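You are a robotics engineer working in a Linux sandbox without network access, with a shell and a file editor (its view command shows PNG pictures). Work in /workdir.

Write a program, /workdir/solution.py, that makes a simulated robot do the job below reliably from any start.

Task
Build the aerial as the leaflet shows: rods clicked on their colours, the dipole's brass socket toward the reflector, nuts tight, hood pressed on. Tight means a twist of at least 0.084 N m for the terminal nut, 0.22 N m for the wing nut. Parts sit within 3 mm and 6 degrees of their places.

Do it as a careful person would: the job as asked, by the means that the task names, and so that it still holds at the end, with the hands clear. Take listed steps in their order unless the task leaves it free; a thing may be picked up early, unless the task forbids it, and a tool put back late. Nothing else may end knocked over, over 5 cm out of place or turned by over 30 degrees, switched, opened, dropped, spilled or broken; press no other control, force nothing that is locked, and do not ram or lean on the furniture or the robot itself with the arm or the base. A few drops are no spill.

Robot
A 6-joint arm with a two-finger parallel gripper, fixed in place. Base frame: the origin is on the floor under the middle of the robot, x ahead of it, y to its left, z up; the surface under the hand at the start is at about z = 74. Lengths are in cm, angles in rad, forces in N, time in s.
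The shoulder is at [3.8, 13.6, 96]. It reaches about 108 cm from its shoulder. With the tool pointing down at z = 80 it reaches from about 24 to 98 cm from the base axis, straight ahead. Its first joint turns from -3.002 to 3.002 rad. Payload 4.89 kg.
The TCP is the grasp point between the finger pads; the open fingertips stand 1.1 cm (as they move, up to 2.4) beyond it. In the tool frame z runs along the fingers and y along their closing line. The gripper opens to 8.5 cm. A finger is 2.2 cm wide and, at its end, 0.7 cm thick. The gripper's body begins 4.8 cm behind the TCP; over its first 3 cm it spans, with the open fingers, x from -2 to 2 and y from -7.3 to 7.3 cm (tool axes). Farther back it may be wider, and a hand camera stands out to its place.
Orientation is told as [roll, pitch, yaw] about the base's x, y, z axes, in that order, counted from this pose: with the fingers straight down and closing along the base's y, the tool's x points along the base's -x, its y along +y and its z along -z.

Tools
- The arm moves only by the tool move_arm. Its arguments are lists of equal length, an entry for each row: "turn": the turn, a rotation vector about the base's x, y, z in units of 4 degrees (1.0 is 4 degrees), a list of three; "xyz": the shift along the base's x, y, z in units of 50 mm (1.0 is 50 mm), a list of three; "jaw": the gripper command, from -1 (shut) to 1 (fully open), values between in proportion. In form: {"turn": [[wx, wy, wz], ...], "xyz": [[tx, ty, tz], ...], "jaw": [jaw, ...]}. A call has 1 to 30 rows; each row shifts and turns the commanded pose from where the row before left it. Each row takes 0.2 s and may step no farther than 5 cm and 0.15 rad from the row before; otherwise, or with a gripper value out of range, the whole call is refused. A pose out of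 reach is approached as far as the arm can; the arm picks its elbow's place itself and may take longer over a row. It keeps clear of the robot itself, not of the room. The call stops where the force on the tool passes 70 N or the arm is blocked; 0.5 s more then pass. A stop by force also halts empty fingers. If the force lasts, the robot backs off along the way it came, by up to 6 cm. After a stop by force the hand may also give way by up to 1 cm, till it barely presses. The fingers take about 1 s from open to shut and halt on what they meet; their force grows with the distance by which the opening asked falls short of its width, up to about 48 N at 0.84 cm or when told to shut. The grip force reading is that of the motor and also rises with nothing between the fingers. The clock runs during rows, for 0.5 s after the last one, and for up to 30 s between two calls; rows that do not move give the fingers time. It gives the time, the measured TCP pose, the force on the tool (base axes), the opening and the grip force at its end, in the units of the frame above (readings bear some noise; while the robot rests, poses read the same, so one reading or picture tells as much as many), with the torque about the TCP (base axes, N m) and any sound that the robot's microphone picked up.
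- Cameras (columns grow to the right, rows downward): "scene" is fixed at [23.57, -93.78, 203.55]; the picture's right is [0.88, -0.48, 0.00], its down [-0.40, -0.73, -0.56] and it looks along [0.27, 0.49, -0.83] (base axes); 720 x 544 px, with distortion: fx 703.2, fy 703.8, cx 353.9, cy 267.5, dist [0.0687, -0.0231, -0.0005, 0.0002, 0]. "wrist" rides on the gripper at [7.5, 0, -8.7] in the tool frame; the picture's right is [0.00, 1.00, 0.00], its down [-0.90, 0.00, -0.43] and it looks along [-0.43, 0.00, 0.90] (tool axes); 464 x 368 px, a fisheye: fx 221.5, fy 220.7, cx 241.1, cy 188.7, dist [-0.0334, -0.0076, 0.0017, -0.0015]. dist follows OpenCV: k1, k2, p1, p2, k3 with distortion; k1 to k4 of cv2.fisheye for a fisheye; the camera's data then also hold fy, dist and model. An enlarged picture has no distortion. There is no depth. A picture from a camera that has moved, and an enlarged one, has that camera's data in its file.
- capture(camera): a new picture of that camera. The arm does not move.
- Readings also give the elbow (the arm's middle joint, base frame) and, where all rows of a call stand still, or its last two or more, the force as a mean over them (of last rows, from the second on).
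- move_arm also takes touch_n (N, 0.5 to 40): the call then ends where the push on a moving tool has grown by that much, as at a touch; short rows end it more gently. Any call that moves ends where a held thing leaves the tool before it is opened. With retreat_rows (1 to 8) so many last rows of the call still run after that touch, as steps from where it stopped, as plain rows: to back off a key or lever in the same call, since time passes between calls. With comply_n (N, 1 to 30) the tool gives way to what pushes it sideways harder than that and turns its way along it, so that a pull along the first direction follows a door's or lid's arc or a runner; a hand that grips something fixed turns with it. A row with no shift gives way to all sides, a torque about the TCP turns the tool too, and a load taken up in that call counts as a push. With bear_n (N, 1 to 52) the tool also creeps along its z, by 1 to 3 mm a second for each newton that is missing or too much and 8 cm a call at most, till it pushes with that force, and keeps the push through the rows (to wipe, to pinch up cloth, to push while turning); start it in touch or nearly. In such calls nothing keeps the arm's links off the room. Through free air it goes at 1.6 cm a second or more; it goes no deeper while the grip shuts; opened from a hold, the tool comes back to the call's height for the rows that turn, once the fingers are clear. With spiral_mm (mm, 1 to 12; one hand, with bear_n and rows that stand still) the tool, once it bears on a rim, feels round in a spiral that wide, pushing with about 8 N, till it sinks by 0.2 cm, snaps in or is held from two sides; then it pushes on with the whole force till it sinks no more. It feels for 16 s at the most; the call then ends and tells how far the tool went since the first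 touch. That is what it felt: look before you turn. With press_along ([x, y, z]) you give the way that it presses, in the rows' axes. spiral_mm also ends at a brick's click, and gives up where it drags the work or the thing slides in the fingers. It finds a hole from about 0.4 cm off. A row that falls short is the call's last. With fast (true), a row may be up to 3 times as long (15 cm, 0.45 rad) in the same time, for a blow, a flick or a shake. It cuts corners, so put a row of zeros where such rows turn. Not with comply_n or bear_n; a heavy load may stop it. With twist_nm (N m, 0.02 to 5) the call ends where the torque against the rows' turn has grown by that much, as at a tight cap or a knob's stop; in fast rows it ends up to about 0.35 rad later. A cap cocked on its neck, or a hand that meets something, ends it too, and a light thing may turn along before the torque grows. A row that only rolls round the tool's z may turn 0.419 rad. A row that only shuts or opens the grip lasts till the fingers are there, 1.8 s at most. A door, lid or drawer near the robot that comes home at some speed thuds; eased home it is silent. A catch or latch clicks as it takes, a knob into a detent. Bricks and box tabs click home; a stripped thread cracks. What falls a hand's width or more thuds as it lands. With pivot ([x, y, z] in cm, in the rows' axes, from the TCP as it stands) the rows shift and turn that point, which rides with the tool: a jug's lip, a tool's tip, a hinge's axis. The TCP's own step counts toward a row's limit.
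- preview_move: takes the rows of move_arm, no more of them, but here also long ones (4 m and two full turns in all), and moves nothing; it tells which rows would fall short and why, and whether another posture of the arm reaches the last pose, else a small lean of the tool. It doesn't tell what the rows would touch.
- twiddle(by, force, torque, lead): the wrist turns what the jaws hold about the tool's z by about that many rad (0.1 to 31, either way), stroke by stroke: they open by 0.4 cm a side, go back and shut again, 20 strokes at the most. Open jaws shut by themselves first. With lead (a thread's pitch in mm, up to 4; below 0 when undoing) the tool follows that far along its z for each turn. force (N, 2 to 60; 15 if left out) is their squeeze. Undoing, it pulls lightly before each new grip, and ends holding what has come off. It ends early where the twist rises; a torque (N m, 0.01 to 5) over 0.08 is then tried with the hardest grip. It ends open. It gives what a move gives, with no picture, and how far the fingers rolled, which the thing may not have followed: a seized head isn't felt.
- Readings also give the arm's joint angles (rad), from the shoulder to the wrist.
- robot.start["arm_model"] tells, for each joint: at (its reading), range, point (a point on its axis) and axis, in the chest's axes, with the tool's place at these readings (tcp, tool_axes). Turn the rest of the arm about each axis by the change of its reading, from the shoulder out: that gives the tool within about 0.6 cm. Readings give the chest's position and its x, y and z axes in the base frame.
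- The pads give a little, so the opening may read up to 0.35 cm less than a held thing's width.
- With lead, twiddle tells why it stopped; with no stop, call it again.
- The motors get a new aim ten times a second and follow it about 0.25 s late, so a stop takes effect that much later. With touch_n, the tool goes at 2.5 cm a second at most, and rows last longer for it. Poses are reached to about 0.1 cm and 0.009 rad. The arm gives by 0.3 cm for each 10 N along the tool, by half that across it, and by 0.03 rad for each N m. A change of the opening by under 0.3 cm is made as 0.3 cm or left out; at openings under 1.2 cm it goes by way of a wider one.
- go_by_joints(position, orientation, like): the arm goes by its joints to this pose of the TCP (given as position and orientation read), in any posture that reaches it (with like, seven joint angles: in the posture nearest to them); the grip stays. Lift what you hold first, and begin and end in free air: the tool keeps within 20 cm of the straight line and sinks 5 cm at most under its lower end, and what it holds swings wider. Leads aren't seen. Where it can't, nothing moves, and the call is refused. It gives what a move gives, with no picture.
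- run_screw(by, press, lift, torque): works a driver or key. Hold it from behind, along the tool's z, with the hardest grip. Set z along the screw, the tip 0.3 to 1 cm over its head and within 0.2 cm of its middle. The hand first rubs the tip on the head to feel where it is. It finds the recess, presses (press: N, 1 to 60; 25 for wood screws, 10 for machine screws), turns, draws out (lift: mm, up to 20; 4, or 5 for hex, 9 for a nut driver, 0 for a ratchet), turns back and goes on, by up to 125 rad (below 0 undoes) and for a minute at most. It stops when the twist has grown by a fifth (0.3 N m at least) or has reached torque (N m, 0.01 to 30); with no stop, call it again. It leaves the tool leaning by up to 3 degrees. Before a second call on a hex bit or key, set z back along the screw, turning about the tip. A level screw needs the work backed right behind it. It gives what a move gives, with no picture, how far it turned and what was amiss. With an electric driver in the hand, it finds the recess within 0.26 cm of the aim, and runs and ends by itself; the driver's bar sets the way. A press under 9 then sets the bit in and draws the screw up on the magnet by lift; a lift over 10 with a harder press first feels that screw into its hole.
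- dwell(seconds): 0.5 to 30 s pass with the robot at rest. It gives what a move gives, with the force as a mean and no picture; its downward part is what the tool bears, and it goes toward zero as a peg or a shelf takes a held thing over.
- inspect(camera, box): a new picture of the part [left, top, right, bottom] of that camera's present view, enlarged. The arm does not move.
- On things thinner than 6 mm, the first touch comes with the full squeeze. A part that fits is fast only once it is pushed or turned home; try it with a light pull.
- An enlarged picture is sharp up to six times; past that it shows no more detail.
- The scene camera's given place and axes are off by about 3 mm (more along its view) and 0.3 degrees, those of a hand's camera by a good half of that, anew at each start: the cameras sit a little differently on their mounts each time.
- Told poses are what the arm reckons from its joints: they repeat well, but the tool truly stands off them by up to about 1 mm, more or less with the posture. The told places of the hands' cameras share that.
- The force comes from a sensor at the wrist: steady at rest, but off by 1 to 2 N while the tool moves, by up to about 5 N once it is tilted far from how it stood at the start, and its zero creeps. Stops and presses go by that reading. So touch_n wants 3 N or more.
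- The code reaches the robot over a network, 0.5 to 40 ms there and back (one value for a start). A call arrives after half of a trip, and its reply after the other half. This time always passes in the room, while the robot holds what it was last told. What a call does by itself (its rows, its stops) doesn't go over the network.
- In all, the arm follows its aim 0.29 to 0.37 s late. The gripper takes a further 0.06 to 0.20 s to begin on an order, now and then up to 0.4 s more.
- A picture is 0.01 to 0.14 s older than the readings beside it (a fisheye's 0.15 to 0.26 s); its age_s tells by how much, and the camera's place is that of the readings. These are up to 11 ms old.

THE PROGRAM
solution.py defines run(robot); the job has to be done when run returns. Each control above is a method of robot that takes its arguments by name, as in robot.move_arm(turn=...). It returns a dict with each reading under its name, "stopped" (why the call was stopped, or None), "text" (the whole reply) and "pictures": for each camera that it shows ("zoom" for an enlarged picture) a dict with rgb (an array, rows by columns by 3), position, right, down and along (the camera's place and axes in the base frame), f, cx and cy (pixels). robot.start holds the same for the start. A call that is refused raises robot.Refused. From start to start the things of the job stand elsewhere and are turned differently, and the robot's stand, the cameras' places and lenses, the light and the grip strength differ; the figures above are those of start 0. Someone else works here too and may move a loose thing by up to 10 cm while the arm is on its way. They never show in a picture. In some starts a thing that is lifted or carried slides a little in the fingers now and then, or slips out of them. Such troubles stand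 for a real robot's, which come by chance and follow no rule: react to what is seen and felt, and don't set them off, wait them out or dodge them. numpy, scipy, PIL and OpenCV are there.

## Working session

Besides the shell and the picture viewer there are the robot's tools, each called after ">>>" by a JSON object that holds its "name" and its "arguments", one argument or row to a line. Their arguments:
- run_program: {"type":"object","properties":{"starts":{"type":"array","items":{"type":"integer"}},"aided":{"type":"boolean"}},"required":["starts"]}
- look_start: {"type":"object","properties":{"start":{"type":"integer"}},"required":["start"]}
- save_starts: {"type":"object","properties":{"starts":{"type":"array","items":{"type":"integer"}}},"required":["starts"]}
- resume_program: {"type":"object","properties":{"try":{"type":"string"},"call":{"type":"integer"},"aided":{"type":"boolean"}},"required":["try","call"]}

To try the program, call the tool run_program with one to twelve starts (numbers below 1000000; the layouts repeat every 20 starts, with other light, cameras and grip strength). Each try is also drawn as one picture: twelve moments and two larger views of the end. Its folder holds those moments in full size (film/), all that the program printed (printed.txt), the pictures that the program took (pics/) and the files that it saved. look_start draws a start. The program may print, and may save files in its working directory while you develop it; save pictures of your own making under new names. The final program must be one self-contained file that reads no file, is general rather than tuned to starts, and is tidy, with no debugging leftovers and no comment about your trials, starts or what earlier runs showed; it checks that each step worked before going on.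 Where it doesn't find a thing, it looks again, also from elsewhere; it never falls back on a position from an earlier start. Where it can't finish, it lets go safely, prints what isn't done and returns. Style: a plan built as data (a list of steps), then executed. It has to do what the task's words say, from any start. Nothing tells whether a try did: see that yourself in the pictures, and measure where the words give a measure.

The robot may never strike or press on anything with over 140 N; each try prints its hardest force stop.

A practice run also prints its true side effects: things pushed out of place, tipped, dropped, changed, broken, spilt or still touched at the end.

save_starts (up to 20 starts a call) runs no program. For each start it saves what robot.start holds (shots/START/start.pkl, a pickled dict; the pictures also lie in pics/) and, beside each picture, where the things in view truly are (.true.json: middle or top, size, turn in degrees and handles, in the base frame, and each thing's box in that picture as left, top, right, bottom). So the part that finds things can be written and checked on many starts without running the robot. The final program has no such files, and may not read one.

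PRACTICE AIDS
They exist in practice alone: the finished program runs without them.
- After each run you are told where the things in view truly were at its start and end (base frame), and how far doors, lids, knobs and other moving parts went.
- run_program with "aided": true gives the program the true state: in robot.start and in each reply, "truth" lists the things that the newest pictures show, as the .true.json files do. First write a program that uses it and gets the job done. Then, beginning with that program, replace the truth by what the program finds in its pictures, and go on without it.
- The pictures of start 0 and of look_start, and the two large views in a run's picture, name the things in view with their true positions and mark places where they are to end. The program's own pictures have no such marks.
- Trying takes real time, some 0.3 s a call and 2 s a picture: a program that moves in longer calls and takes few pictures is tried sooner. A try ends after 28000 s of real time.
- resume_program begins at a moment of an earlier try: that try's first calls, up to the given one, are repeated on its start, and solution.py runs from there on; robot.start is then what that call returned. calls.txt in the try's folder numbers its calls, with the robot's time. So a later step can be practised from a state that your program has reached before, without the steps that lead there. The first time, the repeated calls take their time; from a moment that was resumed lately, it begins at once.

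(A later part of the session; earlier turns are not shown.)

View /workdir/tmp/m1.png

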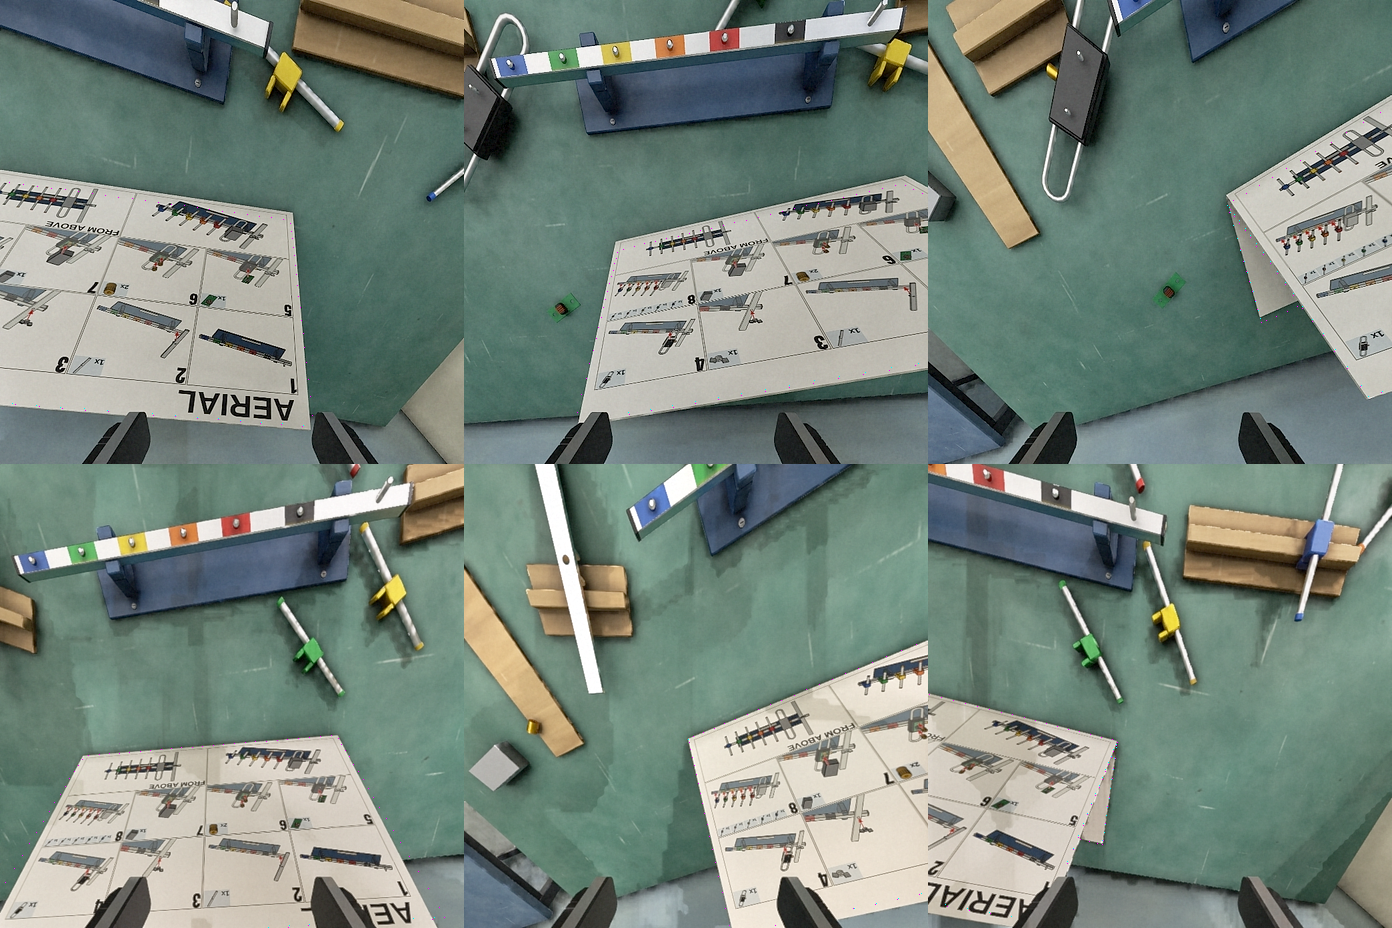

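```bash
cd /workdir; ls; wc -l src/*.py; ls dev runs | head -120
```

```text
__pycache__
dev
pics
runs
shots
solution.py
src
start0
tmp
    95 src/10_geometry.py
   225 src/20_shapes.py
   124 src/30_arm.py
   235 src/40_motion.py
   173 src/50_pictures.py
   230 src/55_fitting.py
   270 src/60_eyes.py
   322 src/65_planning.py
    96 src/70_handling.py
   155 src/80_building.py
    42 src/90_plan.py
  1967 total
dev:
base0.py
collect.py
e1.py
ed.py
exp0.py
full.py
harness.py
l.sh
last.sh
lib.py
meas.py
mk.sh
mont.py
s1.py
s2.py
s3.py
s4.py
s5.py
s6.py
t1.py
t10.py
t11.py
t12.py
t13.py
t14.py
t15.py
t16.py
t17.py
t18.py
t19.py
t2.py
t20.py
t21.py
t22.py
t23.py
t24.py
t3.py
t4.py
t5.py
t6.py
t7.py
t8.py
t9.py
top.py
two.sh
z.py

runs:
002_start1
003_start0
004_start0
005_start0
006_start0
007_start0
008_start0
009_start0
010_start0
011_start0
012_start0
013_start0
014_start0
015_start0
016_start0
017_start0
018_start14
018_start5
019_start20
019_start21
019_start22
019_start23
019_start24
019_start26
019_start27
019_start28
019_start29
019_start30
019_start31
019_start32
020_start31
021_start20
021_start31
022_start20
022_start31
023_start41
023_start42
023_start43
023_start44
023_start46
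023_start47
023_start48
023_start49
023_start50
023_start51
024_start20
025_start20
026_start20
027_start42
028_start42
029_start42
030_start42
031_start42
032_start42
033_start42
034_start42
035_start0
035_start41
035_start44
035_start47
036_start0
037_start62
037_start63
037_start66
037_start69
```

```bash
cd /workdir; cat src/10_geometry.py src/20_shapes.py src/30_arm.py
```

```text
"""Builds the aerial of the leaflet from parts that lie scattered on the bench.

Lengths are in cm, angles in rad, forces in N. A pose is a 4 x 4 matrix in the robot's base frame.
"""
import copy
import functools
import itertools
from collections import namedtuple

import cv2
import numpy as np
from scipy.ndimage import gaussian_filter, maximum_filter1d
from scipy.spatial import ConvexHull
from scipy.spatial.distance import cdist
from scipy.spatial.transform import Rotation

# ---------------------------------------------------------------- geometry

X, Y, Z = np.eye(3)
TOOL_DOWN = np.diag([-1.0, 1.0, -1.0])
BENCH_Z = 74.0


def unit(v):
    v = np.asarray(v, float)
    return v / np.maximum(np.linalg.norm(v, axis=-1, keepdims=True), 1e-9)


def rot(vector):
    return Rotation.from_rotvec(np.asarray(vector, float)).as_matrix()


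def rotvec(matrix):
    return Rotation.from_matrix(matrix).as_rotvec()


def pose(place=(0, 0, 0), axes=np.eye(3)):
    """A pose, or a stack of poses, from places and axes."""
    place, axes = np.asarray(place, float), np.asarray(axes, float)
    T = np.zeros(np.broadcast_shapes(place.shape[:-1], axes.shape[:-2]) + (4, 4))
    T[..., :3, :3], T[..., :3, 3], T[..., 3, 3] = axes, place, 1.0
    return T


def inv(T):
    back = np.swapaxes(T[..., :3, :3], -1, -2)
    return pose(-(back @ T[..., :3, 3:])[..., 0], back)


def carry(T, points):
    """Points of a frame, seen from outside it."""
    return np.asarray(points) @ np.swapaxes(T[..., :3, :3], -1, -2) + T[..., None, :3, 3]


def at(T, point):
    return T[..., :3, :3] @ np.asarray(point, float) + T[..., :3, 3]


def shifted(T, step):
    return pose(T[..., :3, 3] + step, T[..., :3, :3])


def turned(T, vector, centre):
    R = rot(vector)
    return pose((R @ (T[..., :3, 3] - centre)[..., None])[..., 0] + centre, R @ T[..., :3, :3])


def swing_onto(a, b):
    """The smallest turn that takes direction a to direction b, as a rotation vector."""
    normal = np.cross(a, b)
    return unit(normal) * np.arctan2(np.linalg.norm(normal, axis=-1), np.sum(a * b, -1))[..., None]


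def gap(A, B):
    """Distance and angle between two poses."""
    return np.linalg.norm(A[:3, 3] - B[:3, 3]), np.linalg.norm(rotvec(B[:3, :3] @ A[:3, :3].T))


def stride(A, B):
    """About how far the hand moves between poses, its turn included."""
    return np.linalg.norm((A - B)[..., :3, :] * [12, 12, 12, 1], axis=(-2, -1))


def line(A, B, step, swing):
    """Evenly spaced poses after A, up to B."""
    distance, angle = gap(A, B)
    n = int(max(1, np.ceil(distance / step - 1e-6), np.ceil(angle / swing - 1e-6)))
    share = np.arange(1, n + 1)[:, None] / n
    return pose(A[:3, 3] + share * (B[:3, 3] - A[:3, 3]), rot(share * rotvec(B[:3, :3] @ A[:3, :3].T)) @ A[:3, :3])


def wrap(angle):
    return (angle + np.pi) % (2 * np.pi) - np.pi


# ---------------------------------------------------------------- shapes

Solid = namedtuple("Solid", "frame half round colour bevel")


def box(colour, xs, ys, zs, bevel=0.0, frame=pose()):
    spans = np.array([xs, ys, zs], float)
    return Solid(frame @ pose(spans.mean(1)), np.abs(spans[:, 1] - spans[:, 0]) / 2, False, colour, bevel)


def tube(colour, start, end, radius):
    start, end = np.array(start, float), np.array(end, float)
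    axes = rot(swing_onto(Z, unit(end - start) * np.sign(end[2] - start[2] + 1e-9)))
    half = np.array([radius, radius, np.linalg.norm(end - start) / 2])
    return Solid(pose((start + end) / 2, axes), half, True, colour, 0.0)


def both(size):
    return -size, size


def spread(half, spacing, ends=False):
    """Evenly spread places between -half and half."""
    n = int(np.ceil(2 * half / spacing - 1e-6))
    return np.linspace(-half, half, n + 1) if ends else (np.arange(n) + 0.5) * 2 * half / n - half


def ring(radius, spacing, least):
    n = max(least, int(np.ceil(2 * np.pi * radius / spacing)))
    angles = (np.arange(n) + 0.5) * 2 * np.pi / n
    return np.c_[np.cos(angles), np.sin(angles), np.zeros(n)]


def rim(centre, radius):
    """A circle that shows on a level face, as rows like those of solid_edges."""
    return [[*(np.array(centre) + n * radius), *np.cross(Z, n), *Z, *Z, 0.0] for n in ring(1, 9, 16)]


def stripe(middle, along, half, normal):
    """A straight line that shows on a face, as rows like those of solid_edges."""
    return [[*(np.array(middle) + u * along), *along, *normal, *normal, 0.0] for u in spread(half, 0.25)]


def globe(n):
    """Directions spread evenly all round."""
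    heights, angles = spread(1.0, 2 / n), 2.39996 * np.arange(n)
    return np.c_[np.sqrt(1 - heights ** 2)[:, None] * np.c_[np.cos(angles), np.sin(angles)], heights]


DIRECTIONS = globe(300)


def solid_skin(solid, spacing, ends):
    """Rows of place, normal and area over a solid's surface; with ends, its edges are among them."""
    rows, half = [], solid.half
    if solid.round:
        out, levels = ring(half[0], spacing, 8), spread(half[2], spacing, ends)
        area = 4 * np.pi * half[0] * half[2] / (len(out) * len(levels))
        rows += [[*(n * half[0] + Z * z), *n, area] for n in out for z in levels]
        rows += [[*(n * half[0] * 0.65 + s * Z * half[2]), *(s * Z), np.pi * half[0] ** 2 / len(out)]
                 for n in out for s in both(1)]
    else:
        for i, j, k in ((0, 1, 2), (1, 2, 0), (2, 0, 1)):
            us, vs, e = spread(half[j], spacing, ends), spread(half[k], spacing, ends), np.eye(3)
            area = 4 * half[j] * half[k] / (len(us) * len(vs))
            rows += [[*(s * half[i] * e[i] + u * e[j] + v * e[k]), *(s * e[i]), area]
                     for u in us for v in vs for s in both(1)]
    rows = np.array(rows)
    return np.c_[carry(solid.frame, rows[:, :3]), rows[:, 3:6] @ solid.frame[:3, :3].T, rows[:, 6]]


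def solid_edges(solid, spacing):
    """Rows of place, tangent, the normals of the two faces that meet there, and the edge's rounding."""
    rows, half, e = [], solid.half, np.eye(3)
    if solid.round:
        rows += [[*(Z * z), *Z, *X, *-X, half[0]] for z in spread(half[2], spacing) for _ in both(1)]
        for row in rows[::2]:
            row[3:6] = -Z
        rows += [[*(n * half[0] + s * Z * half[2]), *np.cross(Z, n), *(s * Z), *n, 0.0]
                 for n in ring(half[0], spacing * 0.7, 10) for s in both(1)]
    else:
        core = half - solid.bevel
        for i, j, k in ((0, 1, 2), (1, 2, 0), (2, 0, 1)):
            rows += [[*(u * e[i] + a * core[j] * e[j] + b * core[k] * e[k]), *e[i], *(a * e[j]), *(b * e[k]), solid.bevel]
                     for u in spread(core[i], spacing) for a in both(1) for b in both(1)]
    rows, R = np.array(rows), solid.frame[:3, :3]
    return np.c_[carry(solid.frame, rows[:, :3]), rows[:, 3:6] @ R.T, rows[:, 6:9] @ R.T, rows[:, 9:12] @ R.T, rows[:, 12]]


class Shape:
    """A rigid thing as coloured boxes and tubes, with marks on its faces."""

    def __init__(self, solids, marks=(), spacing=0.5):
        self.solids = solids
        self.frames = np.array([s.frame for s in solids])
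        self.halves = np.array([s.half for s in solids])
        self.rounds = np.array([s.round for s in solids])
        self.corners = [carry(s.frame, [n * s.half[0] + z * Z for n in ring(1, 9, 12) for z in both(s.half[2])] if s.round
                              else list(itertools.product(*map(both, s.half)))) for s in solids]
        self.hull = np.concatenate(self.corners)
        self.low, self.high = self.hull.min(0), self.hull.max(0)
        self.middle, self.radius = (self.low + self.high) / 2, np.linalg.norm(self.high - self.low) / 2
        self.outline = self.bare([solid_skin(s, max(spacing, 0.6), True) for s in solids], -0.03)[0][:, :3]
        self.skin, self.skin_solid = self.bare([solid_skin(s, spacing, False) for s in solids], 0.005)
        self.edges, self.edge_solid = self.bare([solid_edges(s, spacing * 0.6) for s in solids], -0.03)
        self.edges = np.concatenate([self.edges, *marks])
        self.edge_solid = np.r_[self.edge_solid, np.full(len(self.edges) - len(self.edge_solid), -1)]

    def bare(self, samples, margin):
        """The samples of the solids that are not buried in another solid, and the solid of each."""
        owner = np.concatenate([np.full(len(rows), i) for i, rows in enumerate(samples)])
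        rows = np.concatenate(samples)
        distances = self.distances(rows[:, :3] + (0.01 * rows[:, 3:6] if margin > 0 else 0))
        distances[owner, np.arange(len(rows))] = np.inf
        keep = distances.min(0) > margin
        return rows[keep], owner[keep]

    def distances(self, points):
        """Signed distance of each point (columns) from each solid (rows)."""
        back = inv(self.frames)
        p = np.abs(back[:, :3, :3] @ points.T + back[:, :3, 3:])
        p[self.rounds, 0] = np.hypot(p[self.rounds, 0], p[self.rounds, 1])
        p[self.rounds, 1] = -1e3
        q = p - self.halves[..., None]
        return np.sqrt(np.square(np.maximum(q, 0)).sum(1)) + np.minimum(q.max(1), 0)

    def spans(self, eye, rays, which=slice(None), slack=0.0):
        """Where rays from the eye enter and leave each solid, in lengths of the ray."""
        frames, rounds = self.frames[which], self.rounds[which, None]
        start = (eye - frames[:, None, :3, 3]) @ frames[:, :3, :3]
        ray = rays @ frames[:, :3, :3] + 1e-9
        half = np.maximum(self.halves - slack, 0.01)[which, None]
        t0, t1 = (-half - start) / ray, (half - start) / ray
        enter, leave = np.minimum(t0, t1).max(-1), np.maximum(t0, t1).min(-1)
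        if rounds.any():
            a = np.square(ray[..., :2]).sum(-1)
            b = (start * ray)[..., :2].sum(-1) / a
            root = np.sqrt(np.maximum(b * b - (np.square(start[..., :2]).sum(-1) - half[..., 0] ** 2) / a, 0))
            enter = np.where(rounds, np.maximum(enter, -b - root), enter)
            leave = np.where(rounds, np.minimum(leave, -b + root), leave)
        return enter, leave

    def hides(self, points, eye, own=None):
        """Which points the shape hides from the eye; own names a solid for each point that is passed over."""
        enter, leave = self.spans(eye, points - eye, slack=0.02 + 0.4 * np.array([[s.bevel] for s in self.solids]))
        hit = (leave > np.maximum(enter, 0)) & (enter < 0.998)
        if own is not None:
            hit &= np.arange(len(self.solids))[:, None] != own
        return hit.any(0)

    def shown(self):
        """The area that each sample of the skin shows toward each of the DIRECTIONS."""
        places, normals, areas = self.skin[:, :3], self.skin[:, 3:6], self.skin[:, 6]
        return np.array([np.maximum(normals @ d, 0) * areas * ~self.hides(places, self.middle + 40 * d, self.skin_solid)
                         for d in DIRECTIONS], np.float32)


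def saddle(colour, length):
    """The two legs with which a part straddles the boom."""
    return [box(colour, both(length / 2), (s * 0.78, s * 1.26), (-1.2, 0), 0.12) for s in both(1)]


def rod_shape(colour, length):
    ends = [tube(c, (0, s * a, 1.2), (0, s * b, 1.2), r) for s in both(1)
            for c, a, b, r in (("metal", 1.25, length / 2 - 0.5, 0.3), (colour, length / 2 - 0.5, length / 2, 0.36))]
    return Shape([box(colour, both(1.0), both(1.26), (0, 1.8), 0.15)] + saddle(colour, 2.0) + ends, spacing=0.45)


def dipole_shape():
    bend = [(1.5 * np.cos(a), 9.05 + 1.5 * np.sin(a)) for a in np.linspace(0, np.pi, 7)]
    path = [(1.5, 3.7)] + bend + [(-1.5, 3.7)]
    loops = [tube("metal", (a[0], s * a[1], 0.9), (b[0], s * b[1], 0.9), 0.3) for s in both(1) for a, b in zip(path, path[1:])]
    return Shape([box("black", both(2.1), both(3.7), (0, 1.6), 0.15), box("black", both(1.87), both(3.47), (1.4, 2.0), 0.08),
                  tube("brass", (-2.1, 0, 1.0), (-3.1, 0, 1.0), 0.45)] + saddle("black", 3.0) + loops
                 + [tube("metal", (0, y, 2.0), (0, y, 3.05), 0.2) for y in both(2.1)], spacing=0.7)


def jig_shape():
    bands = [box(colour, (x - 1.5, x + 1.5), both(0.76), (4.49, 6.01), 0.1) for colour, x in STATIONS.items()]
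    borders = [stripe((x + end, 0.76 * n[1], 5.25 + 0.76 * n[2]), np.cross(X, n), 0.62, n)
               for x in STATIONS.values() for end in both(1.5) for n in (Y, Z, -Y)]
    pips = [tube("metal", (x, 0, 6), (x, 0, 6.38), 0.3) for x in STATIONS.values()]
    posts = [box("navy", (x - 0.75, x + 0.75), both(1.72), (0.6, 5.45), 0.12) for x in (-4.4, 20.25)]
    caps = [box("black", xs, both(0.77), (4.48, 6.02), 0.08) for xs in ((-11.05, -10.7), (30.4, 30.75))]
    screws = [tube("metal", (x, y, 0.6), (x, y, 0.75), 0.3) for x in (-4.4, 20.25) for y in both(2.7)]
    return Shape([box("navy", (-7.45, 23.95), both(3.5), (0, 0.6), 0.1), box("metal", (-10.7, 30.4), both(0.75), (4.5, 6), 0.1),
                  box("metal", (3.5, 12.5), (-2.85, -1.45), (0.6, 0.61)), tube("metal", (STUD_X, 0, 6), (STUD_X, 0, 7.8), 0.3)]
                 + bands + pips + posts + caps + screws, borders, spacing=0.8)


def batten_shape(length):
    return Shape([box("wood", both(length / 2), both(3.0), (0, 0.8), 0.05),
                  box("wood", both(length / 2), both(0.72), (0.8, 2.4), 0.08)], spacing=1.0)


STUD_X, BOOM_TOP = -7.8, 6.0
STATIONS = {"black": 0.0, "red": 6.5, "orange": 12.0, "yellow": 17.5, "green": 23.0, "blue": 28.5}
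ROD_LENGTHS = {"red": 17.6, "orange": 16.6, "yellow": 15.6, "green": 14.6, "blue": 13.6}
BENCH_HALF = np.array([67.5, 35.5])
SHAPES = {
    "bench": Shape([box("bench", both(BENCH_HALF[0]), both(BENCH_HALF[1]), (-0.02, 0))], spacing=3.0),
    "jig": jig_shape(),
    "long batten": batten_shape(20.5),
    "short batten": batten_shape(11.0),
    "board": Shape([box("wood", both(13.5), both(2.8), (0, 0.8), 0.05)], spacing=1.0),
    "leaflet": Shape([box("paper", both(21.0), both(0.15), (0, 29.7), frame=pose((0, -9.6, 0), rot(-0.47 * X))),
                      box("paper", both(21.0), (-9.6, 9.6), (0, 0.2))], spacing=3.0),
    "reflector": Shape([box("metal", both(0.9), both(12.0), (0, 0.8), 0.06)] + saddle("metal", 1.8),
                       [rim((0, 0, 0.8), 0.38)], spacing=0.7),
    "wing nut": Shape([tube("metal", (0, 0, 0), (0, 0, 0.8), 0.69)]
                      + [box("metal", both(0.57), both(0.18), both(0.6), 0.06, pose((s * 1.13, 0, 0.96), rot(s * 0.22 * Y)))
                         for s in both(1)], [rim((0, 0, 0.8), 0.31)], spacing=0.25),
    "dipole": dipole_shape(),
    "balun": Shape([box("circuit", both(1.2), both(2.9), (0, 0.16)), box("core", both(0.9), both(0.65), (0.16, 1.3), 0.25)],
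                   [rim((0, y, 0.16), 0.28) for y in both(2.1)], spacing=0.4),
    "nut": Shape([tube("brass", (0, 0, 0), (0, 0, 1.7), 0.645)], [rim((0, 0, 1.7), 0.21)], spacing=0.25),
    "hood": Shape([box("grey", both(2.1), both(3.7), (0, 2.9), 0.03)], spacing=0.7),
    **{colour + " rod": rod_shape(colour, length) for colour, length in ROD_LENGTHS.items()},
}


SEATS = {"reflector": (STUD_X, 0, BOOM_TOP), "wing nut": (STUD_X, 0, 6.8), "dipole": (0, 0, BOOM_TOP), "balun": (0, 0, 8.0),
         "first nut": (0, -2.1, 8.16), "second nut": (0, 2.1, 8.16), "hood": (0, 0, 7.6),
         **{colour + " rod": (STATIONS[colour], 0, BOOM_TOP) for colour in ROD_LENGTHS}}
# ---------------------------------------------------------------- the arm

FULL_OPENING = 8.53


def fingertip(opening):
    """How far the fingertips stand beyond the TCP at an opening."""
    return np.sqrt(5.715 ** 2 - (opening / 2 - 0.52) ** 2) - 3.275


class Setback(Exception):
    """Something did not go as planned; the step may be tried anew."""


class Arm:
    """Moves the tool and keeps track of its commanded pose (aim), its measured pose (tool) and its load."""

    def __init__(self, robot, room):
        self.robot, self.room = robot, room
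        self.jaw, self.load, self.gripped, self.heard = 1.0, None, 0.0, ""
        self.note(robot.start)
        self.aim, self.trust = self.tool, 4

    def note(self, reply):
        self.reply = reply
        self.tool = pose(reply["position"], Rotation.from_euler("xyz", reply["orientation"]).as_matrix() @ TOOL_DOWN)
        self.opening = reply["opening"]
        self.force = np.array(reply["wrist_force"], float)
        self.torque = np.array(reply["moment"], float)
        self.heard += str(reply.get("heard", ""))

    def rows(self, poses):
        before = np.concatenate([self.aim[None], poses[:-1]])
        turns = rotvec(poses[:, :3, :3] @ np.swapaxes(before[:, :3, :3], 1, 2))
        return dict(turn=(turns / np.radians(4)).tolist(), xyz=((poses - before)[:, :3, 3] / 5).tolist(),
                    jaw=[self.jaw] * len(poses))

    def move(self, *goals, step=4.5, swing=0.14, rest=0, loaded=False, **options):
        """Goes through the goals in straight lines; tells whether it got to the last."""
        poses = np.concatenate([line(a, b, step, swing) for a, b in zip((self.aim,) + goals, goals)]
                               + [goals[-1][None]] * rest)
        yields = "comply_n" in options or "bear_n" in options
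        for first in range(0, len(poses), 30):
            part = poses[first:first + 30]
            self.note(self.robot.move_arm(**self.rows(part), **options))
            if "out of reach" in self.reply["text"]:
                self.aim, self.trust = self.tool, 0
                self.room.shunned.append(self.tool)
                raise Setback("the arm does not reach there")
            if self.reply["stopped"]:
                self.halted(np.concatenate([self.aim[None], part]), yields)
                return False
            self.aim = part[-1]
        if yields:
            self.aim, self.trust = self.tool, 0
        elif not loaded:
            self.reckon()
        return True

    def travel(self, goal):
        """Goes to a pose by a free way, and comes to rest there."""
        for _ in range(3):
            width = self.opening if self.load else max(self.opening, (self.jaw + 1) * FULL_OPENING / 2)
            path = self.room.route(self.aim, goal, width, self.load)
            if path is None:
                raise Setback("there is no free way")
            arrived = self.move(*path, step=4.9, swing=0.149, rest=2)
            self.check_load()
            if arrived:
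                return
            if not self.load:
                break
        raise Setback("the arm was stopped on its way")

    def check_load(self):
        """Makes sure that what was gripped is still between the fingers."""
        if self.load and self.reply["stopped"]:
            self.dwell()
        if self.load and self.opening < self.gripped - 0.2:
            thing, self.load = self.load.thing, None
            thing.pose = None
            raise Setback("the %s slipped out of the fingers" % thing.name)

    def halted(self, path, yields):
        """After a stop the commanded pose lies on the path, as far along as the tool got."""
        fine = np.concatenate([path[:1]] + [line(a, b, 0.02, 0.004) for a, b in zip(path, path[1:])])
        off = np.linalg.norm((fine - self.tool)[:, :3] * [5, 5, 5, 1], axis=(1, 2))
        on_path = not yields and off.min() < 0.25
        self.aim, self.trust = (fine[off.argmin()], min(self.trust, 3)) if on_path else (self.tool, 0)

    def reckon(self):
        """In free air the tool stands at its aim on average, so each arrival corrects the aim a little."""
        distance, angle = gap(self.aim, self.tool)
        self.trust = 0 if distance > 0.25 or angle > 0.03 else self.trust
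        share = max(1 / (self.trust + 1), 0.12)
        turn = rot(share * rotvec(self.tool[:3, :3] @ self.aim[:3, :3].T))
        self.aim = pose((self.aim + share * (self.tool - self.aim))[:3, 3], turn @ self.aim[:3, :3])
        self.trust += 1

    def set_jaws(self, opening, rows=2):
        self.jaw = float(np.clip(2 * opening / FULL_OPENING - 1, -1, 1))
        self.move(self.aim, rest=rows - 1, loaded=True)
        return self.opening

    def spread(self):
        """Has the fingers open wide during the next move, after rising to where there is room for that."""
        lifts = shifted(self.aim, np.array([0, 2, 4, 7, 11])[:, None] * Z)
        roomy = np.argmax(self.room.hand_gap(lifts, FULL_OPENING) > 1.0) if self.jaw < 1 else 0
        if roomy:
            self.travel(lifts[roomy])
        self.jaw = 1.0

    def dwell(self, seconds=0.5):
        self.note(self.robot.dwell(seconds=seconds))

    def roll(self):
        """The reading of the arm's last joint."""
        return self.room.linkage.solve(self.aim)[0][5]

    def roll_by(self, angle, swing=0.41, **options):
        """Turns the tool about its own z, which drives a nut in if the angle is above zero."""
        return self.move(*(self.aim @ pose(axes=rot(share * angle * Z)) for share in (0.5, 1)), swing=swing, **options)
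```

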